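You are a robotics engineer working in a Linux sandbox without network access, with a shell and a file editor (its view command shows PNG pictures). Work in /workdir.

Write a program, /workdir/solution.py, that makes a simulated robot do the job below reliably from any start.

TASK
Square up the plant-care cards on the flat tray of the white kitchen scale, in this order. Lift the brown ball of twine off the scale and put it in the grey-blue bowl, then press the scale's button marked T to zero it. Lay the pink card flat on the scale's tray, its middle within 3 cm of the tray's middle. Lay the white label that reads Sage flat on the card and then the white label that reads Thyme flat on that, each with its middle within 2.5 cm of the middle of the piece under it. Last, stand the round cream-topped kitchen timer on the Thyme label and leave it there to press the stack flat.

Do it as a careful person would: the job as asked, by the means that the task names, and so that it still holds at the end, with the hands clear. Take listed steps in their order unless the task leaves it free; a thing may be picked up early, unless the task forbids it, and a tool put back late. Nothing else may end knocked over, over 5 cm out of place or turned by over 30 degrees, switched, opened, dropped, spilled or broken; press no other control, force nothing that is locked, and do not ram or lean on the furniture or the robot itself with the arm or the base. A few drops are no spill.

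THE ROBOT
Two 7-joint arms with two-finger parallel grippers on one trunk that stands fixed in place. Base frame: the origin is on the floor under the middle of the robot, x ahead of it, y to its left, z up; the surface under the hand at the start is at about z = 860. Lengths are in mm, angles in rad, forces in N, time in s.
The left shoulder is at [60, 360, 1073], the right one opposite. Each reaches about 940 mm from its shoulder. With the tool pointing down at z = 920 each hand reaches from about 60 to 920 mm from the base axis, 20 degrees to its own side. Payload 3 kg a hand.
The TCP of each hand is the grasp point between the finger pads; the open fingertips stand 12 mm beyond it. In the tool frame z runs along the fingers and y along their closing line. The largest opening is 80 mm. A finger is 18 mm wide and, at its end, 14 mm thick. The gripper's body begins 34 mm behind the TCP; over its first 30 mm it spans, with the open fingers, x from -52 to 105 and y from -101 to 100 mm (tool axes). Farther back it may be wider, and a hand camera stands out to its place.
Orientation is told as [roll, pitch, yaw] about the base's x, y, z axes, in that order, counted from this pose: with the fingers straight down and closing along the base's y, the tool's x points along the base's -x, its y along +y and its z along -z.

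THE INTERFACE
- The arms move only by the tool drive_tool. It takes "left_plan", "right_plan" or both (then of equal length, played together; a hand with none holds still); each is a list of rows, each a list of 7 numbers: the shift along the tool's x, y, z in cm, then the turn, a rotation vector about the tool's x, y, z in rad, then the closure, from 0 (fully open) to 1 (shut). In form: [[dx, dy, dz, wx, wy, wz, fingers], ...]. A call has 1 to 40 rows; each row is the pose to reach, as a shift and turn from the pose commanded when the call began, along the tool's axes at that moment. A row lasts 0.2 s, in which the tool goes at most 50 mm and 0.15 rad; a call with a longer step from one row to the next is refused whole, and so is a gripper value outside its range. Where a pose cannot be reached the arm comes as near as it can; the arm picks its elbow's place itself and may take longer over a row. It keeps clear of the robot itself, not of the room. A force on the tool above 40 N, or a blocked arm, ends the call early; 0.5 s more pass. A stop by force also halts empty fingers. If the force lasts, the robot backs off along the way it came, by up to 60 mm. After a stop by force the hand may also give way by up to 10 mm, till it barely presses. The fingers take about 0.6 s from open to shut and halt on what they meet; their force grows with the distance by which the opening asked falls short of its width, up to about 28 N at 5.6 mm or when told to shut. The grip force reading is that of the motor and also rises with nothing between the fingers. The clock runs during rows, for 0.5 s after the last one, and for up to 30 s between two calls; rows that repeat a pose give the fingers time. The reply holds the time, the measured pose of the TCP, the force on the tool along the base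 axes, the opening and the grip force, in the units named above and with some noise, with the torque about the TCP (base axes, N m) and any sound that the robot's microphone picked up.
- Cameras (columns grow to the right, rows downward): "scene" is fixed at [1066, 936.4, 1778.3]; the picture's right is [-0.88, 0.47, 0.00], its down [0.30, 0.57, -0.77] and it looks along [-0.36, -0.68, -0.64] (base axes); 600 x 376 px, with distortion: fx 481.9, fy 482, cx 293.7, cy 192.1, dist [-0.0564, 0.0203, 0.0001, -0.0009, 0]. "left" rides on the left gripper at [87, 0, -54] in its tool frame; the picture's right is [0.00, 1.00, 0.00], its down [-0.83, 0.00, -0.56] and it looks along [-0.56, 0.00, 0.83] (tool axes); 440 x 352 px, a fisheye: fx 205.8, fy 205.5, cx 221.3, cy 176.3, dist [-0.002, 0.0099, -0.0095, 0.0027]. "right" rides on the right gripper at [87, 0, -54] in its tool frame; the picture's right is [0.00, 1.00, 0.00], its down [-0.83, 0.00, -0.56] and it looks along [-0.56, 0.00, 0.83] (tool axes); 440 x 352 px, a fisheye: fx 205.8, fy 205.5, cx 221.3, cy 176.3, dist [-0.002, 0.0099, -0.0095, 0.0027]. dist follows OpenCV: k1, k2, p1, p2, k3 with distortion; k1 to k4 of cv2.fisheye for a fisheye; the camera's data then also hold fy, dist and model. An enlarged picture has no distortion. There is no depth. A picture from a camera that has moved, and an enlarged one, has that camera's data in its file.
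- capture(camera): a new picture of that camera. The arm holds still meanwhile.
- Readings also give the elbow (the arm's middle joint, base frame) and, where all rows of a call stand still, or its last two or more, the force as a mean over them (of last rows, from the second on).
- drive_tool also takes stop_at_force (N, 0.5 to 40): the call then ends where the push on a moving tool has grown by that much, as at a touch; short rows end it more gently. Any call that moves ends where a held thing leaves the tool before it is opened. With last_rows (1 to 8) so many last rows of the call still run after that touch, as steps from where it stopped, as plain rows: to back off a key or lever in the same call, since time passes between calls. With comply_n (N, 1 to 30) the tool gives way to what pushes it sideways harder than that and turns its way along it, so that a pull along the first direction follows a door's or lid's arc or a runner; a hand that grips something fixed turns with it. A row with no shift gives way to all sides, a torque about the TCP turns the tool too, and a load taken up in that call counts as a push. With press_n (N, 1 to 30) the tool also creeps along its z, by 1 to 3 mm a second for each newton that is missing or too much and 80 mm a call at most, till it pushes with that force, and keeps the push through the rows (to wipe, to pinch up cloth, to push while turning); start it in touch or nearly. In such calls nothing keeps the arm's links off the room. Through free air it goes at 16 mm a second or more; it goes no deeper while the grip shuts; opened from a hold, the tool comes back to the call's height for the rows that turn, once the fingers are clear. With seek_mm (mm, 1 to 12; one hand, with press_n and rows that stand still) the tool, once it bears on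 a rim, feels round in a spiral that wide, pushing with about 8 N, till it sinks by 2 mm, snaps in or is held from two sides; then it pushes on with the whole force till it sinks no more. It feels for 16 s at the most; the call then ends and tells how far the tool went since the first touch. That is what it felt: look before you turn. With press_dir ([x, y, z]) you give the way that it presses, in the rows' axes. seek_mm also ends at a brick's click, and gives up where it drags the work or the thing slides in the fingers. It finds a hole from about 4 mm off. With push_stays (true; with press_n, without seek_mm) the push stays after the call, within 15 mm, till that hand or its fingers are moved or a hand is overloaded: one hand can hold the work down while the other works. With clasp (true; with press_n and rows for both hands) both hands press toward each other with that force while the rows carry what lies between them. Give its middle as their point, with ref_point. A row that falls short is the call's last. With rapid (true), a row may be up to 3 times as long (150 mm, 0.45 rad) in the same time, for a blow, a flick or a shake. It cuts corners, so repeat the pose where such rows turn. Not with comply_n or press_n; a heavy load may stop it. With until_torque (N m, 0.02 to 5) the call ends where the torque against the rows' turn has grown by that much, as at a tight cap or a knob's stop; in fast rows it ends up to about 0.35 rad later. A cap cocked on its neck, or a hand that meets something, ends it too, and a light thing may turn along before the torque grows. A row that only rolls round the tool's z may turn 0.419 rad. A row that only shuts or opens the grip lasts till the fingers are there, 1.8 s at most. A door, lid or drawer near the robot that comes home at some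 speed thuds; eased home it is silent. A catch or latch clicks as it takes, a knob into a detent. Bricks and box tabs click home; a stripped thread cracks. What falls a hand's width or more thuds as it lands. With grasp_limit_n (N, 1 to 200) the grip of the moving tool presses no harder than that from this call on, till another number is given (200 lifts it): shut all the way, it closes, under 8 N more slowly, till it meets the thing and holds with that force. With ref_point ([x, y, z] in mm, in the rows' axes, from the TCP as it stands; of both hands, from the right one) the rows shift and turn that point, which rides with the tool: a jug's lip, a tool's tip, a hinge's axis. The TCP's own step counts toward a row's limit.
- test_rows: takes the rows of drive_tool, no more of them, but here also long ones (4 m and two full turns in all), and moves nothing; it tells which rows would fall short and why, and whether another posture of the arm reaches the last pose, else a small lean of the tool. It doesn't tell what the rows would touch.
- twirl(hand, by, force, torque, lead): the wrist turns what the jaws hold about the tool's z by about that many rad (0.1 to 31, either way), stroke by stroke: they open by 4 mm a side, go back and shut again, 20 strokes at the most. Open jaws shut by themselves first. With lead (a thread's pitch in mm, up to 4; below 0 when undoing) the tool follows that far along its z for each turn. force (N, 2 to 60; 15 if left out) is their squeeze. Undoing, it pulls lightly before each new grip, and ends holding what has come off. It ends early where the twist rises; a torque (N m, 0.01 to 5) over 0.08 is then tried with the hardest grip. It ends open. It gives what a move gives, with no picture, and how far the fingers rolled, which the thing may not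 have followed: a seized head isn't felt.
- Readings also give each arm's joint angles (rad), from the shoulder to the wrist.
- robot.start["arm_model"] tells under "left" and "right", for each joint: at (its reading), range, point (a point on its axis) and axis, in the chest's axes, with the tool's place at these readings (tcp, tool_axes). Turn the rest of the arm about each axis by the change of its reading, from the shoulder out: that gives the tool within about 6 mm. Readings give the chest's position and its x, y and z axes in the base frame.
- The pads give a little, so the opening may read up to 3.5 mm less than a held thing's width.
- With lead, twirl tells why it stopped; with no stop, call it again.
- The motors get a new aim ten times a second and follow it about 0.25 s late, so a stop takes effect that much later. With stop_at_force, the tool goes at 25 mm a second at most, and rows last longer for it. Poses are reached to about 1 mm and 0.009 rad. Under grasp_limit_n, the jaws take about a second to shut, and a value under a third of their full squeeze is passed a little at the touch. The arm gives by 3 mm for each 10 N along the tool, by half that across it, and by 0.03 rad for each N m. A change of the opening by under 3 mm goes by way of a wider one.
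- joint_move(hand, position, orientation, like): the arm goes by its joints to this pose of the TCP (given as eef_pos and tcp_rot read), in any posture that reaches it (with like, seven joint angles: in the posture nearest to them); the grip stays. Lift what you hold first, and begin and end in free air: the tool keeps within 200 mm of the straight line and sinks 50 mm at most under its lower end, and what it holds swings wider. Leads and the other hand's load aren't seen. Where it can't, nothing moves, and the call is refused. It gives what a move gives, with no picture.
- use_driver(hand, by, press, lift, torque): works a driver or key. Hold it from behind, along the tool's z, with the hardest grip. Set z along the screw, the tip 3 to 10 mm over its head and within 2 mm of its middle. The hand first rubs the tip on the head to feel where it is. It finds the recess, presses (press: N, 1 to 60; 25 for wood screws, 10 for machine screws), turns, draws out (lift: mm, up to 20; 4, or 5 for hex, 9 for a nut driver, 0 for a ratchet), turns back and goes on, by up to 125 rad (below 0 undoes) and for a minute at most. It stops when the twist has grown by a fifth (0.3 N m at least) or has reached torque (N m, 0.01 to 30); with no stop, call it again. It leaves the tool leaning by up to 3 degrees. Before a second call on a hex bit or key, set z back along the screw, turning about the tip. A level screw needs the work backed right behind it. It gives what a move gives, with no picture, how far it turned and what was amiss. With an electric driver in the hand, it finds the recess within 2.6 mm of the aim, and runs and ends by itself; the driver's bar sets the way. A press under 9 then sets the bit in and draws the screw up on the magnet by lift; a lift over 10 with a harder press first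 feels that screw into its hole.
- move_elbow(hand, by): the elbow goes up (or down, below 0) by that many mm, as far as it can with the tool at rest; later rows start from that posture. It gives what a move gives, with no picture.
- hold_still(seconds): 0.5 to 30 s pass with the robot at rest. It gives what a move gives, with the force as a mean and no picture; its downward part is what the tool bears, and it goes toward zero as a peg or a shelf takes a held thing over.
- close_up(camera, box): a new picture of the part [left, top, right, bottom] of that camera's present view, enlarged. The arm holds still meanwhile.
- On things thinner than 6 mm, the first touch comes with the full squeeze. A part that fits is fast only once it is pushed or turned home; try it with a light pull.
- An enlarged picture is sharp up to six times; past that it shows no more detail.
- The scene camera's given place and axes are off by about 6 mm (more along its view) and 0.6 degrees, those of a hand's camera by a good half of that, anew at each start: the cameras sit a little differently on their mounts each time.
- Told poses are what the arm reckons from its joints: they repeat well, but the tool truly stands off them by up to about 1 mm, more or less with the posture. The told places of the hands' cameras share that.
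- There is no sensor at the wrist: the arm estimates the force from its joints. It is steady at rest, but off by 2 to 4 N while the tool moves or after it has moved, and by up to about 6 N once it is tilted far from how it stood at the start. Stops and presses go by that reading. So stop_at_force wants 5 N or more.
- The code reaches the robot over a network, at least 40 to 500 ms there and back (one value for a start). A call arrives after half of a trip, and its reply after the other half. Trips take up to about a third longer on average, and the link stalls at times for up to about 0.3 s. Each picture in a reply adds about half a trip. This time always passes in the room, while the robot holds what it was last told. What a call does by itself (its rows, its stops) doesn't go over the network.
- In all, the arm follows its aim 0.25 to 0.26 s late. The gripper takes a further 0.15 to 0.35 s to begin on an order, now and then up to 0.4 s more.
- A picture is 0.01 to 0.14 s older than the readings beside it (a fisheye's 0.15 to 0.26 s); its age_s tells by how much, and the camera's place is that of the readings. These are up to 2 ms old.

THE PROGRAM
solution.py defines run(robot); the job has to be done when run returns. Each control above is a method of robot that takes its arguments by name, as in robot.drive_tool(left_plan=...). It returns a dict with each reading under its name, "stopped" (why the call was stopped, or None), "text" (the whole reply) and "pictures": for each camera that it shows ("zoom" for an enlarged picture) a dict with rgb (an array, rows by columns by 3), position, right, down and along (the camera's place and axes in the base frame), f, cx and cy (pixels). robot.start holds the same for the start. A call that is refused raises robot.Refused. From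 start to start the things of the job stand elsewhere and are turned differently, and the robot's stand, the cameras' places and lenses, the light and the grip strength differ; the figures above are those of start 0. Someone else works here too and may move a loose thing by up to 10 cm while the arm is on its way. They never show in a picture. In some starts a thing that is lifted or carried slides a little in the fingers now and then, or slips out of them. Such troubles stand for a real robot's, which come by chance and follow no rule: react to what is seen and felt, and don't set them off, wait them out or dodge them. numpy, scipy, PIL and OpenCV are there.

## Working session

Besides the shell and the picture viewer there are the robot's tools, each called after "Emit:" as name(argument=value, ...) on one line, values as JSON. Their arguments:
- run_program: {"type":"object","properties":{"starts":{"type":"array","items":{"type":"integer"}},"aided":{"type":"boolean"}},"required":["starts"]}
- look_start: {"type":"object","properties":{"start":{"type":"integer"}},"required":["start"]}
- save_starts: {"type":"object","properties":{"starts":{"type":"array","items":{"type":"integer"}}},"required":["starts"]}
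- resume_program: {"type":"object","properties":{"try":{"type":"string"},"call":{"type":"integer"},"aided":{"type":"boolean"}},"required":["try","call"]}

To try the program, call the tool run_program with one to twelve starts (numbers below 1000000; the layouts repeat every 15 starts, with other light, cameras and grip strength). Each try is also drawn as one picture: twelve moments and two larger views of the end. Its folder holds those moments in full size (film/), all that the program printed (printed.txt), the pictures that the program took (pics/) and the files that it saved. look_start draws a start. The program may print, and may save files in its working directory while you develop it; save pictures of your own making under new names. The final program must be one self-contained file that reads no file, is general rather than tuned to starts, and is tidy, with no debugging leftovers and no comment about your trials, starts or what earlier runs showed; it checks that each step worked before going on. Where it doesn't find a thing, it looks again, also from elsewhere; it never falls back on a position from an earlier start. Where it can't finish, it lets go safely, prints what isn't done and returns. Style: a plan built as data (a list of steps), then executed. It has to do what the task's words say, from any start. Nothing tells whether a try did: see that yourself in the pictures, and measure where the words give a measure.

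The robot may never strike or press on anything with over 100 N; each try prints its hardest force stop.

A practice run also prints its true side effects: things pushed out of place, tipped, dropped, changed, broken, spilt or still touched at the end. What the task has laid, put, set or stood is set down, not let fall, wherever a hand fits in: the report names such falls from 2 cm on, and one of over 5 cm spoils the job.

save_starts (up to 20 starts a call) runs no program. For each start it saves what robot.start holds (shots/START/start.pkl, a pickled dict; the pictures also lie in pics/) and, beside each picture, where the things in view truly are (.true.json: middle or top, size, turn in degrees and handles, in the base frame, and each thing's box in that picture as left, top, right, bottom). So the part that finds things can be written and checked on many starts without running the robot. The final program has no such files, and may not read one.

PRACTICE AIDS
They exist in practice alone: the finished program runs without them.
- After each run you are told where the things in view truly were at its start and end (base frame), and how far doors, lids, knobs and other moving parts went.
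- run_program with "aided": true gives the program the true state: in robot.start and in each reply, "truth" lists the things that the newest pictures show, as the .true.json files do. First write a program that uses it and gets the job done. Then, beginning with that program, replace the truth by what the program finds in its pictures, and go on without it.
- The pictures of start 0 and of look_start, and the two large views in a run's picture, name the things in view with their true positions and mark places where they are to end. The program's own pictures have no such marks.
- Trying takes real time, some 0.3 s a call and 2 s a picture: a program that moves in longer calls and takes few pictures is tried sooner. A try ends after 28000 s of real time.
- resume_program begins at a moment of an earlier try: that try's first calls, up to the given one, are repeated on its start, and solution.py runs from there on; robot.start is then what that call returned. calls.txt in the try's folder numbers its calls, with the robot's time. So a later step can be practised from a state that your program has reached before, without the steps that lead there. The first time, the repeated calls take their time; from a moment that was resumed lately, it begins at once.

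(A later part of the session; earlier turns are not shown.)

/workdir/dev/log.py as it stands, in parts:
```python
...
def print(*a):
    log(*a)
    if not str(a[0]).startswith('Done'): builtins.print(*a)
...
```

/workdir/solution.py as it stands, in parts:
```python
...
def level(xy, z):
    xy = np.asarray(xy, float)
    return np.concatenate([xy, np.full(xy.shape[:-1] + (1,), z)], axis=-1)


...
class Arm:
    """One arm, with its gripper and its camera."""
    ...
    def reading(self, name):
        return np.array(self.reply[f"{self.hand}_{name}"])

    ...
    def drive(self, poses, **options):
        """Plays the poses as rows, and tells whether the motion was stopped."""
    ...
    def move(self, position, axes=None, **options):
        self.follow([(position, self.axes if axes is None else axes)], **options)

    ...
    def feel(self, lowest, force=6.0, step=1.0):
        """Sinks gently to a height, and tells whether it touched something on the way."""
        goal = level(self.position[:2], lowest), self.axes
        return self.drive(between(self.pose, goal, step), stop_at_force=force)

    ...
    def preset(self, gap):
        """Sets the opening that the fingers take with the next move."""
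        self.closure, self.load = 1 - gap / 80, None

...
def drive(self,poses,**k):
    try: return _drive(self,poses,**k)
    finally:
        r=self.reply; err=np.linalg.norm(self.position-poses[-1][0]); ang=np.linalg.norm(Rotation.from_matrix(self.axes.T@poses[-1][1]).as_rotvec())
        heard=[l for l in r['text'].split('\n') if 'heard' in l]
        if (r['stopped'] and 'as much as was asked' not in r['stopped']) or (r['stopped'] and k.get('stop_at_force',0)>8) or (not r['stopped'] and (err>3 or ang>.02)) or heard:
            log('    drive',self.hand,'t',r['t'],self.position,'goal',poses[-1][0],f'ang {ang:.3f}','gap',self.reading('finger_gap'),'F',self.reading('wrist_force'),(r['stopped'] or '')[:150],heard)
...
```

Emit:
run_program(starts=[60,61,62,63,64,65,66,67,68,69,72,73])

```text
start 60: the program ran to its end; ended at 394 s after 205 calls; force stops 0; side effects: none; picture: runs/021_start60/film.png
truly, at the start (base frame, mm): ball of twine middle [710.0, -60.0, 913.0], turned -90.0 degrees; soaking bowl middle [805.0, 149.0, 890.0], turned -165.0 degrees; kitchen scale tare button middle [604.0, -115.0, 879.0], slid to -0.0 (shut 0.0, open 2.0); index card middle [695.0, -253.0, 861.0], turned 0.0 degrees; kitchen scale pan top [708.0, -60.0, 878.0], turned -90.0 degrees; sage plant label middle [605.0, 100.0, 861.0], turned 0.0 degrees; thyme plant label middle [691.0, 334.0, 861.0], turned 0.0 degrees; kitchen timer middle [809.0, -301.0, 877.0], turned 170.0 degrees; dial middle [809.0, -301.0, 908.0], turned to 0.0 degrees (shut 0.0, open 355.0); kitchen scale middle [690.0, -60.0, 869.0], turned -90.0 degrees; mini pumpkin middle [911.0, -360.0, 893.0], turned -166.0 degrees; mini pumpkin middle [960.0, -190.0, 893.0],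 turned -27.0 degrees
truly, at the end (base frame, mm): ball of twine middle [796.0, 153.0, 899.0], turned -118.0 degrees; soaking bowl middle [805.0, 149.0, 890.0], turned -165.0 degrees; kitchen scale tare button middle [604.0, -115.0, 879.0], slid to -0.0 (shut 0.0, open 2.0); index card middle [701.0, -59.0, 879.0], turned -1.0 degrees; kitchen scale pan top [708.0, -60.0, 878.0], turned -90.0 degrees; sage plant label middle [702.0, -57.0, 880.0], turned 89.0 degrees; thyme plant label middle [702.0, -58.0, 882.0], turned 90.0 degrees; kitchen timer middle [692.0, -59.0, 900.0], turned 170.0 degrees; dial middle [692.0, -59.0, 931.0], turned to 0.0 degrees (shut 0.0, open 355.0); kitchen scale middle [690.0, -60.0, 869.0], turned -90.0 degrees
truly, parts that move: kitchen scale tare button slides from 0 (shut) to 2 (open) mm: -0 at the start, -0 to 1.5 on the way, -0 at the end; dial turns from 0 (shut) to 355 (open) degrees: 0 at the start, 0 to 0 on the way, 0 at the end; wire vine sprig turns from 0 (shut) to 80 (open) degrees: 0 at the start, 0 to 0 on the way, 0 at the end; wire vine sprig turns from 0 (shut) to 80 (open) degrees: 0 at the start, 0 to 0 on the way, 0 at the end; wire vine sprig turns from 0 (shut) to 80 (open) degrees: 0 at the start, 0 to 0 on the way, 0 at the end; wire vine sprig turns from 0 (shut) to 80 (open) degrees: 0 at the start, 0 to 0 on the way, 0 at the end; wire vine sprig turns from 0 (shut) to 80 (open) degrees: 0 at the start, 0 to 0 on the way, 0 at the end; wire vine sprig turns from 0 (shut) to 80 (open) degrees: 0 at the start, 0 to 0 on the way, 0 at the end
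While trying to put the ball of twine in the bowl: the ball is no longer where it was

start 61: the program ran to its end; ended at 437 s after 210 calls; force stops 0; side effects: none; picture: runs/021_start61/film.png
truly, at the start (base frame, mm): ball of twine middle [710.0, -10.0, 913.0], turned -90.0 degrees; soaking bowl middle [799.0, 206.0, 890.0], turned 106.0 degrees; kitchen scale tare button middle [604.0, -65.0, 879.0], slid to -0.0 (shut 0.0, open 2.0); index card middle [699.0, -213.0, 861.0], turned 0.0 degrees; kitchen scale pan top [708.0, -10.0, 878.0], turned -90.0 degrees; sage plant label middle [624.0, 252.0, 861.0], turned 0.0 degrees; thyme plant label middle [679.0, 410.0, 861.0], turned 0.0 degrees; kitchen timer middle [808.0, -243.0, 877.0], turned -127.0 degrees; dial middle [808.0, -243.0, 908.0], turned to 0.0 degrees (shut 0.0, open 355.0); kitchen scale middle [690.0, -10.0, 869.0], turned -90.0 degrees
truly, at the end (base frame, mm): ball of twine middle [790.0, 209.0, 899.0], turned -72.0 degrees; soaking bowl middle [799.0, 206.0, 890.0], turned 106.0 degrees; kitchen scale tare button middle [604.0, -65.0, 879.0], slid to -0.0 (shut 0.0, open 2.0); index card middle [708.0, -10.0, 879.0], turned -4.0 degrees; kitchen scale pan top [708.0, -10.0, 878.0], turned -90.0 degrees; sage plant label middle [707.0, -9.0, 880.0], turned -94.0 degrees; thyme plant label middle [709.0, -10.0, 882.0], turned -93.0 degrees; kitchen timer middle [723.0, -10.0, 900.0], turned -126.0 degrees
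truly, parts that move: kitchen scale tare button slides from 0 (shut) to 2 (open) mm: -0 at the start, -0 to 1.4 on the way, -0 at the end; dial turns from 0 (shut) to 355 (open) degrees: 0 at the start, 0 to 0 on the way, 0 at the end; wire vine sprig turns from 0 (shut) to 80 (open) degrees: 0 at the start, 0 to 0 on the way, 0 at the end; wire vine sprig turns from 0 (shut) to 80 (open) degrees: 0 at the start, 0 to 0 on the way, 0 at the end; wire vine sprig turns from 0 (shut) to 80 (open) degrees: 0 at the start, 0 to 0 on the way, 0 at the end; wire vine sprig turns from 0 (shut) to 80 (open) degrees: 0 at the start, 0 to 0 on the way, 0 at the end; wire vine sprig turns from 0 (shut) to 80 (open) degrees: 0 at the start, 0 to 0 on the way, 0 at the end; wire vine sprig turns from 0 (shut) to 80 (open) degrees: 0 at the start, 0 to 0 on the way, 0 at the end

start 62: the program ran to its end; ended at 379 s after 192 calls; force stops 0; side effects: none; picture: runs/021_start62/film.png
truly, at the start (base frame, mm): ball of twine middle [710.0, -10.0, 913.0], turned -90.0 degrees; soaking bowl middle [787.0, 211.0, 890.0], turned 66.0 degrees; kitchen scale tare button middle [604.0, -65.0, 879.0], slid to -0.0 (shut 0.0, open 2.0); index card middle [615.0, -264.0, 861.0], turned 0.0 degrees; kitchen scale pan top [708.0, -10.0, 878.0], turned -90.0 degrees; sage plant label middle [602.0, 251.0, 861.0], turned 0.0 degrees; thyme plant label middle [657.0, 429.0, 861.0], turned 0.0 degrees; kitchen timer middle [718.0, -145.0, 877.0], turned 173.0 degrees; dial middle [718.0, -145.0, 908.0], turned to 0.0 degrees (shut 0.0, open 355.0); kitchen scale middle [690.0, -10.0, 869.0], turned -90.0 degrees
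truly, at the end (base frame, mm): ball of twine middle [777.0, 214.0, 899.0], turned -72.0 degrees; soaking bowl middle [787.0, 211.0, 890.0], turned 66.0 degrees; kitchen scale tare button middle [604.0, -65.0, 879.0], slid to -0.0 (shut 0.0, open 2.0); index card middle [706.0, -10.0, 879.0], turned 0.0 degrees; kitchen scale pan top [708.0, -10.0, 878.0], turned -90.0 degrees; sage plant label middle [706.0, -7.0, 880.0], turned -89.0 degrees; thyme plant label middle [706.0, -7.0, 882.0], turned -89.0 degrees; kitchen timer middle [720.0, -7.0, 900.0], turned 173.0 degrees
truly, parts that move: kitchen scale tare button slides from 0 (shut) to 2 (open) mm: -0 at the start, -0 to 1.5 on the way, -0 at the end; dial turns from 0 (shut) to 355 (open) degrees: 0 at the start, 0 to 0.1 on the way, 0.1 at the end; wire vine sprig turns from 0 (shut) to 80 (open) degrees: 0 at the start, 0 to 0 on the way, 0 at the end; wire vine sprig turns from 0 (shut) to 80 (open) degrees: 0 at the start, 0 to 0 on the way, 0 at the end; wire vine sprig turns from 0 (shut) to 80 (open) degrees: 0 at the start, 0 to 0 on the way, 0 at the end; wire vine sprig turns from 0 (shut) to 80 (open) degrees: 0 at the start, 0 to 0 on the way, 0 at the end; wire vine sprig turns from 0 (shut) to 80 (open) degrees: 0 at the start, 0 to 0 on the way, 0 at the end; wire vine sprig turns from 0 (shut) to 80 (open) degrees: 0 at the start, 0 to 0 on the way, 0 at the end

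start 63: the program ran to its end; ended at 366 s after 188 calls; force stops 0; side effects: none; picture: runs/021_start63/film.png
truly, at the start (base frame, mm): ball of twine middle [710.0, -60.0, 913.0], turned -90.0 degrees; soaking bowl middle [799.0, 162.0, 890.0], turned 169.0 degrees; kitchen scale tare button middle [604.0, -115.0, 879.0], slid to -0.0 (shut 0.0, open 2.0); index card middle [633.0, -314.0, 861.0], turned 0.0 degrees; kitchen scale pan top [708.0, -60.0, 878.0], turned -90.0 degrees; sage plant label middle [624.0, 109.0, 861.0], turned 0.0 degrees; thyme plant label middle [676.0, 427.0, 861.0], turned 0.0 degrees; kitchen timer middle [787.0, -213.0, 877.0], turned 92.0 degrees; kitchen scale middle [690.0, -60.0, 869.0], turned -90.0 degrees; dial middle [787.0, -213.0, 908.0], turned to 0.0 degrees (shut 0.0, open 355.0)
truly, at the end (base frame, mm): ball of twine middle [789.0, 165.0, 899.0], turned -65.0 degrees; soaking bowl middle [799.0, 162.0, 890.0], turned 169.0 degrees; kitchen scale tare button middle [604.0, -115.0, 879.0], slid to -0.0 (shut 0.0, open 2.0); index card middle [703.0, -60.0, 879.0], turned 1.0 degrees; kitchen scale pan top [708.0, -60.0, 878.0], turned -90.0 degrees; sage plant label middle [704.0, -59.0, 880.0], turned -89.0 degrees; thyme plant label middle [705.0, -60.0, 882.0], turned -89.0 degrees; kitchen timer middle [720.0, -59.0, 900.0], turned 92.0 degrees; dial middle [720.0, -59.0, 931.0], turned to 0.0 degrees (shut 0.0, open 355.0); kitchen scale middle [690.0, -60.0, 869.0], turned -90.0 degrees
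truly, parts that move: kitchen scale tare button slides from 0 (shut) to 2 (open) mm: -0 at the start, -0 to 1.4 on the way, -0 at the end; dial turns from 0 (shut) to 355 (open) degrees: 0 at the start, 0 to 0 on the way, 0 at the end; wire vine sprig turns from 0 (shut) to 80 (open) degrees: 0 at the start, 0 to 0 on the way, 0 at the end; wire vine sprig turns from 0 (shut) to 80 (open) degrees: 0 at the start, 0 to 0 on the way, 0 at the end; wire vine sprig turns from 0 (shut) to 80 (open) degrees: 0 at the start, 0 to 0 on the way, 0 at the end; wire vine sprig turns from 0 (shut) to 80 (open) degrees: 0 at the start, 0 to 0 on the way, 0 at the end; wire vine sprig turns from 0 (shut) to 80 (open) degrees: 0 at the start, 0 to 0 on the way, 0 at the end; wire vine sprig turns from 0 (shut) to 80 (open) degrees: 0 at the start, 0 to 0 on the way, 0 at the end

start 64: the program ran to its end; ended at 406 s after 188 calls; force stops 0; side effects: none; picture: runs/021_start64/film.png
truly, at the start (base frame, mm): ball of twine middle [710.0, -110.0, 913.0], turned -90.0 degrees; soaking bowl middle [802.0, 122.0, 890.0], turned 1.0 degrees; kitchen scale tare button middle [604.0, -165.0, 879.0], slid to -0.0 (shut 0.0, open 2.0); index card middle [669.0, -347.0, 861.0], turned 0.0 degrees; kitchen scale pan top [708.0, -110.0, 878.0], turned -90.0 degrees; sage plant label middle [656.0, 98.0, 861.0], turned 0.0 degrees; thyme plant label middle [631.0, 424.0, 861.0], turned 0.0 degrees; kitchen timer middle [758.0, -244.0, 877.0], turned 11.0 degrees; dial middle [758.0, -244.0, 908.0], turned to 0.0 degrees (shut 0.0, open 355.0); kitchen scale middle [690.0, -110.0, 869.0], turned -90.0 degrees
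truly, at the end (base frame, mm): ball of twine middle [787.0, 124.0, 899.0], turned -71.0 degrees; soaking bowl middle [802.0, 122.0, 890.0], turned 1.0 degrees; kitchen scale tare button middle [604.0, -165.0, 879.0], slid to -0.0 (shut 0.0, open 2.0); index card middle [701.0, -110.0, 879.0], turned -1.0 degrees; kitchen scale pan top [708.0, -110.0, 878.0], turned -90.0 degrees; sage plant label middle [702.0, -111.0, 880.0], turned 79.0 degrees; thyme plant label middle [703.0, -111.0, 882.0], turned 80.0 degrees; kitchen timer middle [692.0, -109.0, 900.0], turned 11.0 degrees; dial middle [692.0, -109.0, 931.0], turned to 0.0 degrees (shut 0.0, open 355.0); kitchen scale middle [690.0, -110.0, 869.0], turned -90.0 degrees
truly, parts that move: kitchen scale tare button slides from 0 (shut) to 2 (open) mm: -0 at the start, -0 to 2 on the way, -0 at the end; dial turns from 0 (shut) to 355 (open) degrees: 0 at the start, 0 to 0 on the way, 0 at the end; wire vine sprig turns from 0 (shut) to 80 (open) degrees: 0 at the start, 0 to 0 on the way, 0 at the end; wire vine sprig turns from 0 (shut) to 80 (open) degrees: 0 at the start, 0 to 0 on the way, 0 at the end; wire vine sprig turns from 0 (shut) to 80 (open) degrees: 0 at the start, 0 to 0 on the way, 0 at the end; wire vine sprig turns from 0 (shut) to 80 (open) degrees: 0 at the start, 0 to 0 on the way, 0 at the end; wire vine sprig turns from 0 (shut) to 80 (open) degrees: 0 at the start, 0 to 0 on the way, 0 at the end; wire vine sprig turns from 0 (shut) to 80 (open) degrees: 0 at the start, 0 to 0 on the way, 0 at the end

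start 65: the program ran to its end; ended at 367 s after 183 calls; force stops 0; side effects: none; picture: runs/021_start65/film.png
truly, at the start (base frame, mm): ball of twine middle [660.0, -60.0, 913.0], turned -90.0 degrees; soaking bowl middle [696.0, 177.0, 890.0], turned 16.0 degrees; kitchen scale tare button middle [554.0, -115.0, 879.0], slid to -0.0 (shut 0.0, open 2.0); index card middle [583.0, -267.0, 861.0], turned 0.0 degrees; kitchen scale pan top [658.0, -60.0, 878.0], turned -90.0 degrees; sage plant label middle [560.0, 121.0, 861.0], turned 0.0 degrees; thyme plant label middle [642.0, 455.0, 861.0], turned 0.0 degrees; kitchen timer middle [709.0, -266.0, 877.0], turned 146.0 degrees; dial middle [709.0, -266.0, 908.0], turned to 0.0 degrees (shut 0.0, open 355.0); kitchen scale middle [640.0, -60.0, 869.0], turned -90.0 degrees; mini pumpkin middle [910.0, -190.0, 893.0], turned -27.0 degrees; mini pumpkin middle [861.0, -360.0, 893.0], turned -166.0 degrees; mini pumpkin middle [980.0, -309.0, 892.0], turned -125.0 degrees
truly, at the end (base frame, mm): ball of twine middle [686.0, 181.0, 899.0], turned -71.0 degrees; soaking bowl middle [696.0, 177.0, 890.0], turned 16.0 degrees; kitchen scale tare button middle [554.0, -115.0, 879.0], slid to -0.0 (shut 0.0, open 2.0); index card middle [657.0, -61.0, 879.0], turned 0.0 degrees; kitchen scale pan top [658.0, -60.0, 878.0], turned -90.0 degrees; sage plant label middle [658.0, -61.0, 880.0], turned -90.0 degrees; thyme plant label middle [658.0, -61.0, 882.0], turned -91.0 degrees; kitchen timer middle [672.0, -60.0, 900.0], turned 145.0 degrees; dial middle [672.0, -60.0, 931.0], turned to 0.0 degrees (shut 0.0, open 355.0); mini pumpkin middle [861.0, -360.0, 893.0], turned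 -166.0 degrees; kitchen scale middle [640.0, -60.0, 869.0], turned -90.0 degrees
truly, parts that move: kitchen scale tare button slides from 0 (shut) to 2 (open) mm: -0 at the start, -0 to 1.6 on the way, -0 at the end; dial turns from 0 (shut) to 355 (open) degrees: 0 at the start, 0 to 0 on the way, 0 at the end; wire vine sprig turns from 0 (shut) to 80 (open) degrees: 0 at the start, 0 to 0 on the way, 0 at the end; wire vine sprig turns from 0 (shut) to 80 (open) degrees: 0 at the start, 0 to 0 on the way, 0 at the end; wire vine sprig turns from 0 (shut) to 80 (open) degrees: 0 at the start, 0 to 0 on the way, 0 at the end; wire vine sprig turns from 0 (shut) to 80 (open) degrees: 0 at the start, 0 to 0 on the way, 0 at the end; wire vine sprig turns from 0 (shut) to 80 (open) degrees: 0 at the start, 0 to 0 on the way, 0 at the end; wire vine sprig turns from 0 (shut) to 80 (open) degrees: 0 at the start, 0 to 0 on the way, 0 at the end

start 66: the program ran to its end; ended at 385 s after 189 calls; force stops 0; side effects: none; picture: runs/021_start66/film.png
truly, at the start (base frame, mm): ball of twine middle [660.0, -60.0, 913.0], turned -90.0 degrees; soaking bowl middle [777.0, 158.0, 890.0], turned -8.0 degrees; kitchen scale tare button middle [554.0, -115.0, 879.0], slid to -0.0 (shut 0.0, open 2.0); index card middle [617.0, -260.0, 861.0], turned 0.0 degrees; kitchen scale pan top [658.0, -60.0, 878.0], turned -90.0 degrees; sage plant label middle [565.0, 198.0, 861.0], turned 0.0 degrees; thyme plant label middle [711.0, 375.0, 861.0], turned 0.0 degrees; kitchen timer middle [742.0, -310.0, 877.0], turned 46.0 degrees; dial middle [742.0, -310.0, 908.0], turned to 0.0 degrees (shut 0.0, open 355.0); kitchen scale middle [640.0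, -60.0, 869.0], turned -90.0 degrees
truly, at the end (base frame, mm): ball of twine middle [767.0, 162.0, 899.0], turned -70.0 degrees; soaking bowl middle [777.0, 158.0, 890.0], turned -8.0 degrees; kitchen scale tare button middle [554.0, -115.0, 879.0], slid to -0.0 (shut 0.0, open 2.0); index card middle [649.0, -58.0, 879.0], turned -2.0 degrees; kitchen scale pan top [658.0, -60.0, 878.0], turned -90.0 degrees; sage plant label middle [650.0, -58.0, 880.0], turned 88.0 degrees; thyme plant label middle [651.0, -59.0, 882.0], turned 88.0 degrees; kitchen timer middle [641.0, -59.0, 900.0], turned 49.0 degrees; dial middle [641.0, -59.0, 931.0], turned to 1.5 degrees (shut 0.0, open 355.0); mini pumpkin middle [861.0, -360.0, 893.0], turned -166.0 degrees; kitchen scale middle [640.0, -60.0, 869.0], turned -90.0 degrees
truly, parts that move: kitchen scale tare button slides from 0 (shut) to 2 (open) mm: -0 at the start, -0 to 1.5 on the way, -0 at the end; dial turns from 0 (shut) to 355 (open) degrees: 0 at the start, 0 to 2.7 on the way, 1.5 at the end; wire vine sprig turns from 0 (shut) to 80 (open) degrees: 0 at the start, 0 to 0 on the way, 0 at the end; wire vine sprig turns from 0 (shut) to 80 (open) degrees: 0 at the start, 0 to 0 on the way, 0 at the end; wire vine sprig turns from 0 (shut) to 80 (open) degrees: 0 at the start, 0 to 0 on the way, 0 at the end; wire vine sprig turns from 0 (shut) to 80 (open) degrees: 0 at the start, 0 to 0 on the way, 0 at the end; wire vine sprig turns from 0 (shut) to 80 (open) degrees: 0 at the start, 0 to 0 on the way, 0 at the end; wire vine sprig turns from 0 (shut) to 80 (open) degrees: 0 at the start, 0 to 0 on the way, 0 at the end

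start 67: the program ran to its end; ended at 387 s after 192 calls; force stops 0; side effects: none; picture: runs/021_start67/film.png
truly, at the start (base frame, mm): ball of twine middle [710.0, -60.0, 913.0], turned -90.0 degrees; soaking bowl middle [764.0, 165.0, 890.0], turned 148.0 degrees; kitchen scale tare button middle [604.0, -115.0, 879.0], slid to -0.0 (shut 0.0, open 2.0); index card middle [673.0, -292.0, 861.0], turned 0.0 degrees; kitchen scale pan top [708.0, -60.0, 878.0], turned -90.0 degrees; sage plant label middle [616.0, 239.0, 861.0], turned 0.0 degrees; thyme plant label middle [699.0, 457.0, 861.0], turned 0.0 degrees; kitchen timer middle [802.0, -217.0, 877.0], turned 34.0 degrees; kitchen scale middle [690.0, -60.0, 869.0], turned -90.0 degrees; dial middle [802.0, -217.0, 908.0], turned to 0.0 degrees (shut 0.0, open 355.0)
truly, at the end (base frame, mm): ball of twine middle [754.0, 168.0, 899.0], turned -73.0 degrees; soaking bowl middle [764.0, 165.0, 890.0], turned 148.0 degrees; kitchen scale tare button middle [604.0, -115.0, 879.0], slid to -0.0 (shut 0.0, open 2.0); index card middle [702.0, -59.0, 879.0], turned -2.0 degrees; kitchen scale pan top [708.0, -60.0, 878.0], turned -90.0 degrees; sage plant label middle [702.0, -60.0, 880.0], turned -93.0 degrees; thyme plant label middle [701.0, -60.0, 882.0], turned -93.0 degrees; kitchen timer middle [714.0, -59.0, 900.0], turned 34.0 degrees; dial middle [714.0, -59.0, 931.0], turned to 0.0 degrees (shut 0.0, open 355.0); kitchen scale middle [690.0, -60.0, 869.0], turned -90.0 degrees
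truly, parts that move: kitchen scale tare button slides from 0 (shut) to 2 (open) mm: -0 at the start, -0 to 1.5 on the way, -0 at the end; dial turns from 0 (shut) to 355 (open) degrees: 0 at the start, 0 to 0 on the way, 0 at the end; wire vine sprig turns from 0 (shut) to 80 (open) degrees: 0 at the start, 0 to 0 on the way, 0 at the end; wire vine sprig turns from 0 (shut) to 80 (open) degrees: 0 at the start, 0 to 0 on the way, 0 at the end; wire vine sprig turns from 0 (shut) to 80 (open) degrees: 0 at the start, 0 to 0 on the way, 0 at the end; wire vine sprig turns from 0 (shut) to 80 (open) degrees: 0 at the start, 0 to 0 on the way, 0 at the end; wire vine sprig turns from 0 (shut) to 80 (open) degrees: 0 at the start, 0 to 0 on the way, 0 at the end; wire vine sprig turns from 0 (shut) to 80 (open) degrees: 0 at the start, 0 to 0 on the way, 0 at the end

start 68: the program ran to its end; ended at 458 s after 201 calls; force stops 0; side effects: none; picture: runs/021_start68/film.png
truly, at the start (base frame, mm): ball of twine middle [760.0, -60.0, 913.0], turned -90.0 degrees; soaking bowl middle [776.0, 278.0, 890.0], turned -89.0 degrees; kitchen scale tare button middle [654.0, -115.0, 879.0], slid to -0.0 (shut 0.0, open 2.0); index card middle [739.0, -311.0, 861.0], turned 0.0 degrees; kitchen scale pan top [758.0, -60.0, 878.0], turned -90.0 degrees; sage plant label middle [690.0, 120.0, 861.0], turned 0.0 degrees; thyme plant label middle [757.0, 454.0, 861.0], turned 0.0 degrees; kitchen timer middle [773.0, -210.0, 877.0], turned 39.0 degrees; dial middle [773.0, -210.0, 908.0], turned to 0.0 degrees (shut 0.0, open 355.0); kitchen scale middle [740.0, -60.0, 869.0], turned -90.0 degrees
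truly, at the end (base frame, mm): ball of twine middle [758.0, 281.0, 899.0], turned -66.0 degrees; soaking bowl middle [776.0, 278.0, 890.0], turned -89.0 degrees; kitchen scale tare button middle [654.0, -115.0, 879.0], slid to -0.0 (shut 0.0, open 2.0); index card middle [757.0, -60.0, 879.0], turned 5.0 degrees; kitchen scale pan top [758.0, -60.0, 878.0], turned -90.0 degrees; sage plant label middle [758.0, -60.0, 880.0], turned -85.0 degrees; thyme plant label middle [759.0, -61.0, 882.0], turned -85.0 degrees; kitchen timer middle [772.0, -61.0, 900.0], turned 39.0 degrees
truly, parts that move: kitchen scale tare button slides from 0 (shut) to 2 (open) mm: -0 at the start, -0 to 1.5 on the way, -0 at the end; dial turns from 0 (shut) to 355 (open) degrees: 0 at the start, 0 to 0 on the way, 0 at the end; wire vine sprig turns from 0 (shut) to 80 (open) degrees: 0 at the start, 0 to 0 on the way, 0 at the end; wire vine sprig turns from 0 (shut) to 80 (open) degrees: 0 at the start, 0 to 0 on the way, 0 at the end; wire vine sprig turns from 0 (shut) to 80 (open) degrees: 0 at the start, 0 to 0 on the way, 0 at the end; wire vine sprig turns from 0 (shut) to 80 (open) degrees: 0 at the start, 0 to 0 on the way, 0 at the end; wire vine sprig turns from 0 (shut) to 80 (open) degrees: 0 at the start, 0 to 0 on the way, 0 at the end; wire vine sprig turns from 0 (shut) to 80 (open) degrees: 0 at the start, 0 to 0 on the way, 0 at the end

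start 69: the program ran to its end; ended at 408 s after 186 calls; force stops 0; side effects: none; picture: runs/021_start69/film.png
truly, at the start (base frame, mm): ball of twine middle [660.0, -110.0, 913.0], turned -90.0 degrees; soaking bowl middle [727.0, 144.0, 890.0], turned -103.0 degrees; kitchen scale tare button middle [554.0, -165.0, 879.0], slid to -0.0 (shut 0.0, open 2.0); index card middle [584.0, -248.0, 861.0], turned 0.0 degrees; kitchen scale pan top [658.0, -110.0, 878.0], turned -90.0 degrees; sage plant label middle [545.0, 61.0, 861.0], turned 0.0 degrees; thyme plant label middle [596.0, 347.0, 861.0], turned 0.0 degrees; kitchen timer middle [741.0, -372.0, 877.0], turned -46.0 degrees; dial middle [741.0, -372.0, 908.0], turned to 0.0 degrees (shut 0.0, open 355.0); kitchen scale middle [640.0, -110.0, 869.0], turned -90.0 degrees; mini pumpkin middle [910.0, -240.0, 893.0], turned -27.0 degrees; mini pumpkin middle [861.0, -410.0, 893.0], turned -166.0 degrees
truly, at the end (base frame, mm): ball of twine middle [717.0, 148.0, 899.0], turned -67.0 degrees; soaking bowl middle [727.0, 144.0, 890.0], turned -103.0 degrees; kitchen scale tare button middle [554.0, -165.0, 879.0], slid to -0.0 (shut 0.0, open 2.0); index card middle [654.0, -110.0, 879.0], turned -1.0 degrees; kitchen scale pan top [658.0, -110.0, 878.0], turned -90.0 degrees; sage plant label middle [653.0, -110.0, 880.0], turned 89.0 degrees; thyme plant label middle [654.0, -110.0, 882.0], turned 89.0 degrees; kitchen timer middle [645.0, -111.0, 900.0], turned -46.0 degrees; dial middle [645.0, -111.0, 931.0], turned to 0.0 degrees (shut 0.0, open 355.0); kitchen scale middle [640.0, -110.0, 869.0], turned -90.0 degrees; mini pumpkin middle [861.0, -410.0, 893.0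], turned -166.0 degrees
truly, parts that move: kitchen scale tare button slides from 0 (shut) to 2 (open) mm: -0 at the start, -0 to 1.5 on the way, -0 at the end; dial turns from 0 (shut) to 355 (open) degrees: 0 at the start, 0 to 0 on the way, 0 at the end; wire vine sprig turns from 0 (shut) to 80 (open) degrees: 0 at the start, 0 to 0 on the way, 0 at the end; wire vine sprig turns from 0 (shut) to 80 (open) degrees: 0 at the start, 0 to 0 on the way, 0 at the end; wire vine sprig turns from 0 (shut) to 80 (open) degrees: 0 at the start, 0 to 0 on the way, 0 at the end; wire vine sprig turns from 0 (shut) to 80 (open) degrees: 0 at the start, 0 to 0 on the way, 0 at the end; wire vine sprig turns from 0 (shut) to 80 (open) degrees: 0 at the start, 0 to 0 on the way, 0 at the end; wire vine sprig turns from 0 (shut) to 80 (open) degrees: 0 at the start, 0 to 0 on the way, 0 at the end

start 72: the program ran to its end; ended at 506 s after 264 calls; force stops 0; side effects: none; picture: runs/021_start72/film.png
truly, at the start (base frame, mm): ball of twine middle [760.0, -10.0, 913.0], turned -90.0 degrees; soaking bowl middle [840.0, 180.0, 890.0], turned -90.0 degrees; kitchen scale tare button middle [654.0, -65.0, 879.0], slid to -0.0 (shut 0.0, open 2.0); index card middle [721.0, -177.0, 861.0], turned 0.0 degrees; kitchen scale pan top [758.0, -10.0, 878.0], turned -90.0 degrees; sage plant label middle [699.0, 289.0, 861.0], turned 0.0 degrees; thyme plant label middle [768.0, 379.0, 861.0], turned 0.0 degrees; kitchen timer middle [872.0, -172.0, 877.0], turned 135.0 degrees; kitchen scale middle [740.0, -10.0, 869.0], turned -90.0 degrees; dial middle [872.0, -172.0, 908.0], turned to 0.0 degrees (shut 0.0, open 355.0)
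truly, at the end (base frame, mm): ball of twine middle [830.0, 184.0, 899.0], turned -75.0 degrees; soaking bowl middle [840.0, 180.0, 890.0], turned -90.0 degrees; kitchen scale tare button middle [654.0, -65.0, 879.0], slid to -0.0 (shut 0.0, open 2.0); index card middle [753.0, -10.0, 879.0], turned 0.0 degrees; kitchen scale pan top [758.0, -10.0, 878.0], turned -90.0 degrees; sage plant label middle [752.0, -7.0, 880.0], turned 90.0 degrees; thyme plant label middle [752.0, -7.0, 882.0], turned 91.0 degrees; kitchen timer middle [745.0, -7.0, 900.0], turned 135.0 degrees
truly, parts that move: kitchen scale tare button slides from 0 (shut) to 2 (open) mm: -0 at the start, -0 to 1.4 on the way, -0 at the end; dial turns from 0 (shut) to 355 (open) degrees: 0 at the start, 0 to 0 on the way, 0 at the end; wire vine sprig turns from 0 (shut) to 80 (open) degrees: 0 at the start, 0 to 0 on the way, 0 at the end; wire vine sprig turns from 0 (shut) to 80 (open) degrees: 0 at the start, 0 to 0 on the way, 0 at the end; wire vine sprig turns from 0 (shut) to 80 (open) degrees: 0 at the start, 0 to 0 on the way, 0 at the end; wire vine sprig turns from 0 (shut) to 80 (open) degrees: 0 at the start, 0 to 0 on the way, 0 at the end; wire vine sprig turns from 0 (shut) to 80 (open) degrees: 0 at the start, 0 to 0 on the way, 0 at the end; wire vine sprig turns from 0 (shut) to 80 (open) degrees: 0 at the start, 0 to 0.1 on the way, 0.1 at the end
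While trying to lay the Thyme label on the Sage label: the fingers missed the Thyme label
While trying to lay the Thyme label on the Sage label: the fingers missed the Thyme label

start 73: the program ran to its end; ended at 414 s after 205 calls; force stops 0; side effects: none; picture: runs/021_start73/film.png
truly, at the start (base frame, mm): ball of twine middle [710.0, -110.0, 913.0], turned -90.0 degrees; soaking bowl middle [798.0, 192.0, 890.0], turned -80.0 degrees; kitchen scale tare button middle [604.0, -165.0, 879.0], slid to -0.0 (shut 0.0, open 2.0); index card middle [635.0, -374.0, 861.0], turned 0.0 degrees; kitchen scale pan top [708.0, -110.0, 878.0], turned -90.0 degrees; sage plant label middle [598.0, 151.0, 861.0], turned 0.0 degrees; thyme plant label middle [622.0, 428.0, 861.0], turned 0.0 degrees; kitchen timer middle [767.0, -331.0, 877.0], turned -105.0 degrees; dial middle [767.0, -331.0, 908.0], turned to 0.0 degrees (shut 0.0, open 355.0); kitchen scale middle [690.0, -110.0, 869.0], turned -90.0 degrees
truly, at the end (base frame, mm): ball of twine middle [789.0, 196.0, 899.0], turned -104.0 degrees; soaking bowl middle [798.0, 192.0, 890.0], turned -80.0 degrees; kitchen scale tare button middle [604.0, -165.0, 879.0], slid to -0.0 (shut 0.0, open 2.0); index card middle [699.0, -110.0, 879.0], turned 0.0 degrees; kitchen scale pan top [708.0, -110.0, 878.0], turned -90.0 degrees; sage plant label middle [700.0, -109.0, 880.0], turned 90.0 degrees; thyme plant label middle [703.0, -109.0, 882.0], turned 90.0 degrees; kitchen timer middle [691.0, -109.0, 900.0], turned -105.0 degrees; dial middle [691.0, -109.0, 931.0], turned to 0.0 degrees (shut 0.0, open 355.0); kitchen scale middle [690.0, -110.0, 869.0], turned -90.0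 degrees
truly, parts that move: kitchen scale tare button slides from 0 (shut) to 2 (open) mm: -0 at the start, -0 to 1.5 on the way, -0 at the end; dial turns from 0 (shut) to 355 (open) degrees: 0 at the start, 0 to 0 on the way, 0 at the end; wire vine sprig turns from 0 (shut) to 80 (open) degrees: 0 at the start, 0 to 0 on the way, 0 at the end; wire vine sprig turns from 0 (shut) to 80 (open) degrees: 0 at the start, 0 to 0 on the way, 0 at the end; wire vine sprig turns from 0 (shut) to 80 (open) degrees: 0 at the start, 0 to 0 on the way, 0 at the end; wire vine sprig turns from 0 (shut) to 80 (open) degrees: 0 at the start, 0 to 0 on the way, 0 at the end; wire vine sprig turns from 0 (shut) to 80 (open) degrees: 0 at the start, 0 to 0 on the way, 0 at the end; wire vine sprig turns from 0 (shut) to 80 (open) degrees: 0 at the start, 0 to 0 on the way, 0 at the end
While trying to put the ball of twine in the bowl: the ball is no longer where it was
```

```bash
cd /workdir; for s in 60 73; do echo == $s; sed -n 1,16p runs/021_start$s/log.txt | cut -c1-200; done; echo == 72; grep -n -A28 "Done: lay the Sage" runs/021_start72/log.txt | cut -c1-220; grep -h "confirm" runs/021_*/log.txt | awk '{print $NF}' | sort | uniq -c; grep -h -E "^ +drive" runs/021_*/log.txt | grep -v click | cut -c1-220
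```

```text
== 60
    survey [array([ 2. , -3.4, -6.8,  1. , -0.6, -3.3]), array([ 5.1,  4.8,  0.5, -1.2,  3.8,  4.9])] cpu 1.0
    inspect scale lead (688.9,-60.0) yaw 0.1 base 860 s 4.03 -> (689.8,-58.2) yaw 0.2 base 860 s 0.96 t 55.0 cpu 0.6
Done: look over the table
    inspect bowl lead (801.6,147.8) yaw 0.0 base 860 s 2.05 -> (807.0,149.3) yaw 0.0 base 860 s 0.93 t 65.0 cpu 0.0
    inspect ball lead (710.0,-59.3) yaw 0.0 base 878 s 5.46 -> (710.3,-59.4) yaw 0.0 base 878 s 0.90 t 69.4 cpu 0.1
    confirm (710.3,-59.4) yaw 0.0 base 878 s 0.90 -> (688.3,-36.1) yaw 0.0 base 878 s 0.43
While trying to put the ball of twine in the bowl: the ball is no longer where it was
    inspect bowl lead (807.0,149.3) yaw 0.0 base 860 s 0.93 -> (806.7,149.7) yaw 0.0 base 860 s 0.92 t 75.0 cpu 0.0
    inspect ball lead (710.3,-59.4) yaw 0.0 base 878 s 0.90 -> None t 77.9 cpu 0.0
    inspect ball lead (662.7,-41.9) yaw 0.0 base 878 s 10.00 -> (663.5,-41.5) yaw 0.0 base 878 s 0.89 t 80.0 cpu 0.1
    inspect ball lead (663.5,-41.5) yaw 0.0 base 878 s 0.89 -> (662.7,-41.9) yaw 0.0 base 878 s 0.98 t 82.9 cpu 0.1
    confirm (662.7,-41.9) yaw 0.0 base 878 s 0.98 -> (662.0,-42.2) yaw 0.0 base 878 s 0.58
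    grip ball gap 72.5 f 38.2 at [662.5 -42.4 920. ] t 90.2 cpu 0.0
    confirm (806.7,149.7) yaw 0.0 base 860 s 0.92 -> (807.0,149.0) yaw 0.0 base 860 s 0.55
    touch exp 906.0 at [795.1 153.1 906.1] gap 72.5 t 107.7 cpu 0.0
    inspect bowl lead (806.7,149.7) yaw 0.0 base 860 s 0.92 -> (807.1,149.5) yaw 0.0 base 860 s 0.94 t 112.8 cpu 0.0
== 73
    survey [array([ 0.6, -0.7, -4.5, -3.5,  7.4, -3. ]), array([ 1.1, -1. ,  5.7,  2.4, -1.6, -1.5])] cpu 0.8
    inspect scale lead (688.2,-111.3) yaw -0.1 base 860 s 5.03 -> (688.9,-110.3) yaw 0.1 base 860 s 0.95 t 56.1 cpu 0.6
Done: look over the table
    inspect bowl lead (804.9,192.6) yaw 0.0 base 860 s 2.40 -> (800.1,193.1) yaw 0.0 base 860 s 0.81 t 65.9 cpu 0.1
    inspect ball lead (707.6,-107.1) yaw 0.0 base 878 s 4.81 -> (709.6,-108.8) yaw 0.0 base 878 s 0.81 t 71.8 cpu 0.1
    confirm (709.6,-108.8) yaw 0.0 base 878 s 0.81 -> (685.7,-95.8) yaw 0.0 base 878 s 0.27
While trying to put the ball of twine in the bowl: the ball is no longer where it was
    inspect bowl lead (800.1,193.1) yaw 0.0 base 860 s 0.81 -> (800.2,193.1) yaw 0.0 base 860 s 0.86 t 77.5 cpu 0.0
    inspect ball lead (709.6,-108.8) yaw 0.0 base 878 s 0.81 -> None t 81.3 cpu 0.0
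    inspect ball lead (644.6,-123.4) yaw 0.0 base 878 s 10.00 -> (644.7,-124.0) yaw 0.0 base 878 s 0.90 t 83.7 cpu 0.1
    inspect ball lead (644.7,-124.0) yaw 0.0 base 878 s 0.90 -> (644.1,-124.7) yaw 0.0 base 878 s 0.98 t 86.9 cpu 0.1
    confirm (644.1,-124.7) yaw 0.0 base 878 s 0.98 -> (643.3,-125.3) yaw 0.0 base 878 s 0.59
    grip ball gap 73.0 f 43.5 at [ 644.  -124.5  920.3] t 94.8 cpu 0.0
    confirm (800.2,193.1) yaw 0.0 base 860 s 0.86 -> (799.5,192.3) yaw 0.0 base 860 s 0.58
    touch exp 906.3 at [788.6 195.6 906.2] gap 73.0 t 116.4 cpu 0.0
    inspect bowl lead (800.2,193.1) yaw 0.0 base 860 s 0.86 -> (800.0,192.9) yaw 0.0 base 860 s 0.85 t 121.8 cpu 0.0
== 72
54:Done: lay the Sage label on the card
55-    inspect Thyme lead (698.9,288.0) yaw 90.7 base 860 s 11.00 -> None t 343.7 cpu 0.2
56-    inspect Thyme lead (767.4,378.1) yaw 89.9 base 860 s 10.00 -> (767.5,378.7) yaw 89.8 base 860 s 1.00 t 346.6 cpu 0.2
57-    label_grip (Pose(xy=array([752.2,  -6.8]), yaw=np.float64(3.147902767578028), base=860.0, score=0.0), ((0.0, 0.0), 3.141592653589793, 12.0)) cpu 0.0
58-    touch exp 872.3 at [767.8 378.9 872.3] gap 30.4 t 358.8 cpu 0.0
59-   ! grip Trouble('the fingers missed the Thyme label')
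60-While trying to lay the Thyme label on the Sage label: the fingers missed the Thyme label
61-    inspect Thyme lead (767.5,378.7) yaw 89.8 base 860 s 1.00 -> None t 372.5 cpu 0.2
62-    inspect Thyme lead (698.9,288.0) yaw 90.7 base 860 s 11.00 -> None t 375.3 cpu 0.2
63-    inspect Thyme lead (844.9,350.7) yaw 86.4 base 860 s 5.68 -> (845.4,351.0) yaw 86.4 base 860 s 1.00 t 378.6 cpu 0.2
64-    inspect Sage lead (752.2,-6.8) yaw 180.4 base 878 s 0.99 -> (752.3,-6.6) yaw 180.4 base 878 s 0.99 t 382.4 cpu 0.2
65-    inspect Thyme lead (845.4,351.0) yaw 86.4 base 860 s 1.00 -> (845.6,350.9) yaw 86.4 base 860 s 1.00 t 386.2 cpu 0.2
66-    label_grip (Pose(xy=array([752.3,  -6.6]), yaw=np.float64(3.148987599801608), base=860.0, score=0.0), ((0.0, 0.0), 3.141592653589793, 12.0)) cpu 0.0
67-    touch exp 872.3 at [845.4 350.5 873.9] gap 30.1 t 395.1 cpu 0.0
68-   ! grip Trouble('the fingers missed the Thyme label')
69-While trying to lay the Thyme label on the Sage label: the fingers missed the Thyme label
70-    inspect Thyme lead (845.6,350.9) yaw 86.4 base 860 s 1.00 -> (845.8,351.2) yaw 86.4 base 860 s 1.00 t 408.9 cpu 0.2
71-    inspect Sage lead (752.3,-6.6) yaw 180.4 base 878 s 0.99 -> (752.3,-7.0) yaw 180.4 base 878 s 0.99 t 412.8 cpu 0.3
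72-    inspect Thyme lead (845.8,351.2) yaw 86.4 base 860 s 1.00 -> (845.3,350.7) yaw 86.4 base 860 s 1.00 t 416.8 cpu 0.3
73-    label_grip (Pose(xy=array([752.3,  -7. ]), yaw=np.float64(3.14825904951073), base=860.0, score=0.0), ((0.0, 0.0), 3.141592653589793, 12.0)) cpu 0.0
74-    touch exp 872.3 at [846.2 350.1 873.5] gap 30.1 t 427.8 cpu 0.0
75-    grip Thyme label gap 11.2 f 11.5 at [845.7 350.3 873.7] t 433.2 cpu 0.0
76-    label_way [([845.3, 350.7, 908.3]), ([707. , 350.7, 908.3]), ([707. , 350.7, 908.3]), ([707. , 180.3, 908.3]), ([707. , 180.3, 908.3]), ([752.3,  -7. , 908.3])] cpu 0.0
77-    touch exp 893.3 at [752.8  -7.5 893.5] gap 11.2 t 455.7 cpu 0.0
78-    inspect Thyme lead (752.3,-7.0) yaw -179.6 base 878 s 0.00 -> (752.5,-7.5) yaw 180.7 base 878 s 0.99 t 462.5 cpu 0.3
79-Done: lay the Thyme label on the Sage label
80-    inspect timer lead (870.1,-170.8) yaw 0.0 base 860 s 1.00 -> (870.1,-171.3) yaw 0.0 base 860 s 1.00 t 470.8 cpu 0.1
81-    confirm (870.1,-171.3) yaw 0.0 base 860 s 1.00 -> (868.5,-172.2) yaw 0.0 base 860 s 0.69
82-    grip timer gap 61.4 f 35.1 at [ 869.8 -171.5  894.2] t 478.6 cpu 0.0
      1 0.27
      1 0.43
      2 0.53
      1 0.54
      2 0.55
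      2 0.56
      6 0.57
      2 0.58
      5 0.59
      1 0.60
      4 0.61
      3 0.62
      1 0.63
      4 0.64
      2 0.69
      1 0.70
      1 0.95
      1 0.97
     10 1.00
    drive right t 126.0 [ 603.7 -165.6  929.1] goal [ 604.2 -165.8  932.3] ang 0.002 gap 0.0 F [-0.2  1.9  1.7]  []
    drive left t 372.4 [ 497.3  398.8 1080.9] goal [ 500.  400. 1080.] ang 0.002 gap 22.4 F [-1.2 -0.2  0.1]  []
```

```bash
cd /workdir && awk '$2>384 && $2<436' runs/021_start72/calls.txt | tr '\n' ';'; echo; grep -h "touch exp 872.3" runs/0{12,13,14,21}_*/log.txt | sed -E 's/.*at \[ *([-0-9.]+) +([-0-9.]+) +([-0-9.]+) *\].*/\1 \2 \3/' | python3 -c "
import sys,numpy as np
a=np.array([list(map(float,l.split())) for l in sys.stdin]); r=np.hypot(a[:,0]-60,a[:,1]-360)
o=np.argsort(r)
print(len(a)); print(' '.join(f'{r[i]:.0f}:{a[i,2]-872.3:+.1f}' for i in o))"; grep -h -c "missed" runs/0{12,13,14,21}_*/log.txt | tr '\n' ' '
```

```text
206 386.2 s drive_tool;207 386.2 s capture;208 386.4 s close_up;209 391.4 s drive_tool;210 393.0 s drive_tool;211 395.1 s drive_tool;212 396.1 s drive_tool;213 397.3 s drive_tool;214 400.7 s drive_tool;215 402.5 s drive_tool;216 404.9 s drive_tool;217 408.9 s drive_tool;218 409.0 s capture;219 409.1 s close_up;220 412.8 s drive_tool;221 412.9 s capture;222 413.0 s close_up;223 416.8 s drive_tool;224 416.9 s capture;225 417.0 s close_up;226 421.6 s drive_tool;227 422.6 s drive_tool;228 423.6 s drive_tool;229 425.2 s drive_tool;230 427.8 s drive_tool;231 428.8 s drive_tool;232 430.0 s drive_tool;233 433.2 s drive_tool;
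82
499:-0.4 521:+0.0 521:-0.1 523:+0.4 526:+0.1 527:+0.0 530:-0.8 531:-0.2 531:+0.4 537:-0.2 537:-0.2 538:+0.5 542:-0.1 543:-0.3 543:+0.0 547:-0.5 548:+0.0 549:+1.1 559:-0.1 560:+0.1 560:-0.4 561:+0.2 565:+0.0 567:+0.1 569:-0.2 570:-0.5 570:-0.1 571:+0.3 572:-0.2 574:+0.0 577:+0.4 585:-0.1 586:+0.4 586:+0.4 587:-0.2 588:-0.2 590:+0.0 590:+0.0 591:+0.1 596:-0.1 601:+0.2 601:+0.0 604:+0.0 605:-0.1 605:-0.2 616:-0.1 619:+0.3 619:-0.3 619:-0.1 620:+0.0 620:+0.0 620:+0.2 620:-0.2 620:-0.3 620:+0.5 621:-0.1 621:+0.2 621:+0.1 622:+0.3 622:-0.1 623:+1.1 632:-0.1 632:+0.3 646:-0.3 647:-0.3 648:-0.5 651:-0.2 652:-1.3 652:+0.4 661:+0.1 661:+0.1 681:-0.6 682:+0.1 682:+0.6 700:+0.0 701:-0.6 702:+0.3 707:+0.1 708:+0.0 708:-0.1 785:+1.6 786:+1.2
0 0 2 0 0 0 0 0 2 0 0 0 2 2 0 0 0 0 0 0 0 0 0 0 0 0 0 0 0 0 0 0 0 0 0 0 0 4 0 
```

```bash
cd /workdir && cat src/*.py > solution.py && cat >> solution.py <<'EOF'
def run(robot):
    np.set_printoptions(precision=1,suppress=True)
    arm=Arm(robot,"left"); arm.preset(30)
    print(robot.start["text"][:900])
    p,a=arm.pose
    def show(s): print(s,arm.position,arm.reading("wrist_force"),arm.reading("tcp_rot").round(3).tolist(),arm.reply["stopped"])
    for z in (877,875,874,873.5,873,872.5,872,871.5,871,870,877):
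        arm.drive([(level(p[:2],z),a)]*4); show(z)
    for k in range(3):
        arm.move(level(p[:2],885),a); arm.feel(866); show('feel')
        arm.drive([arm.pose]*4); show('rest')
EOF
```

```text
(no output)
```

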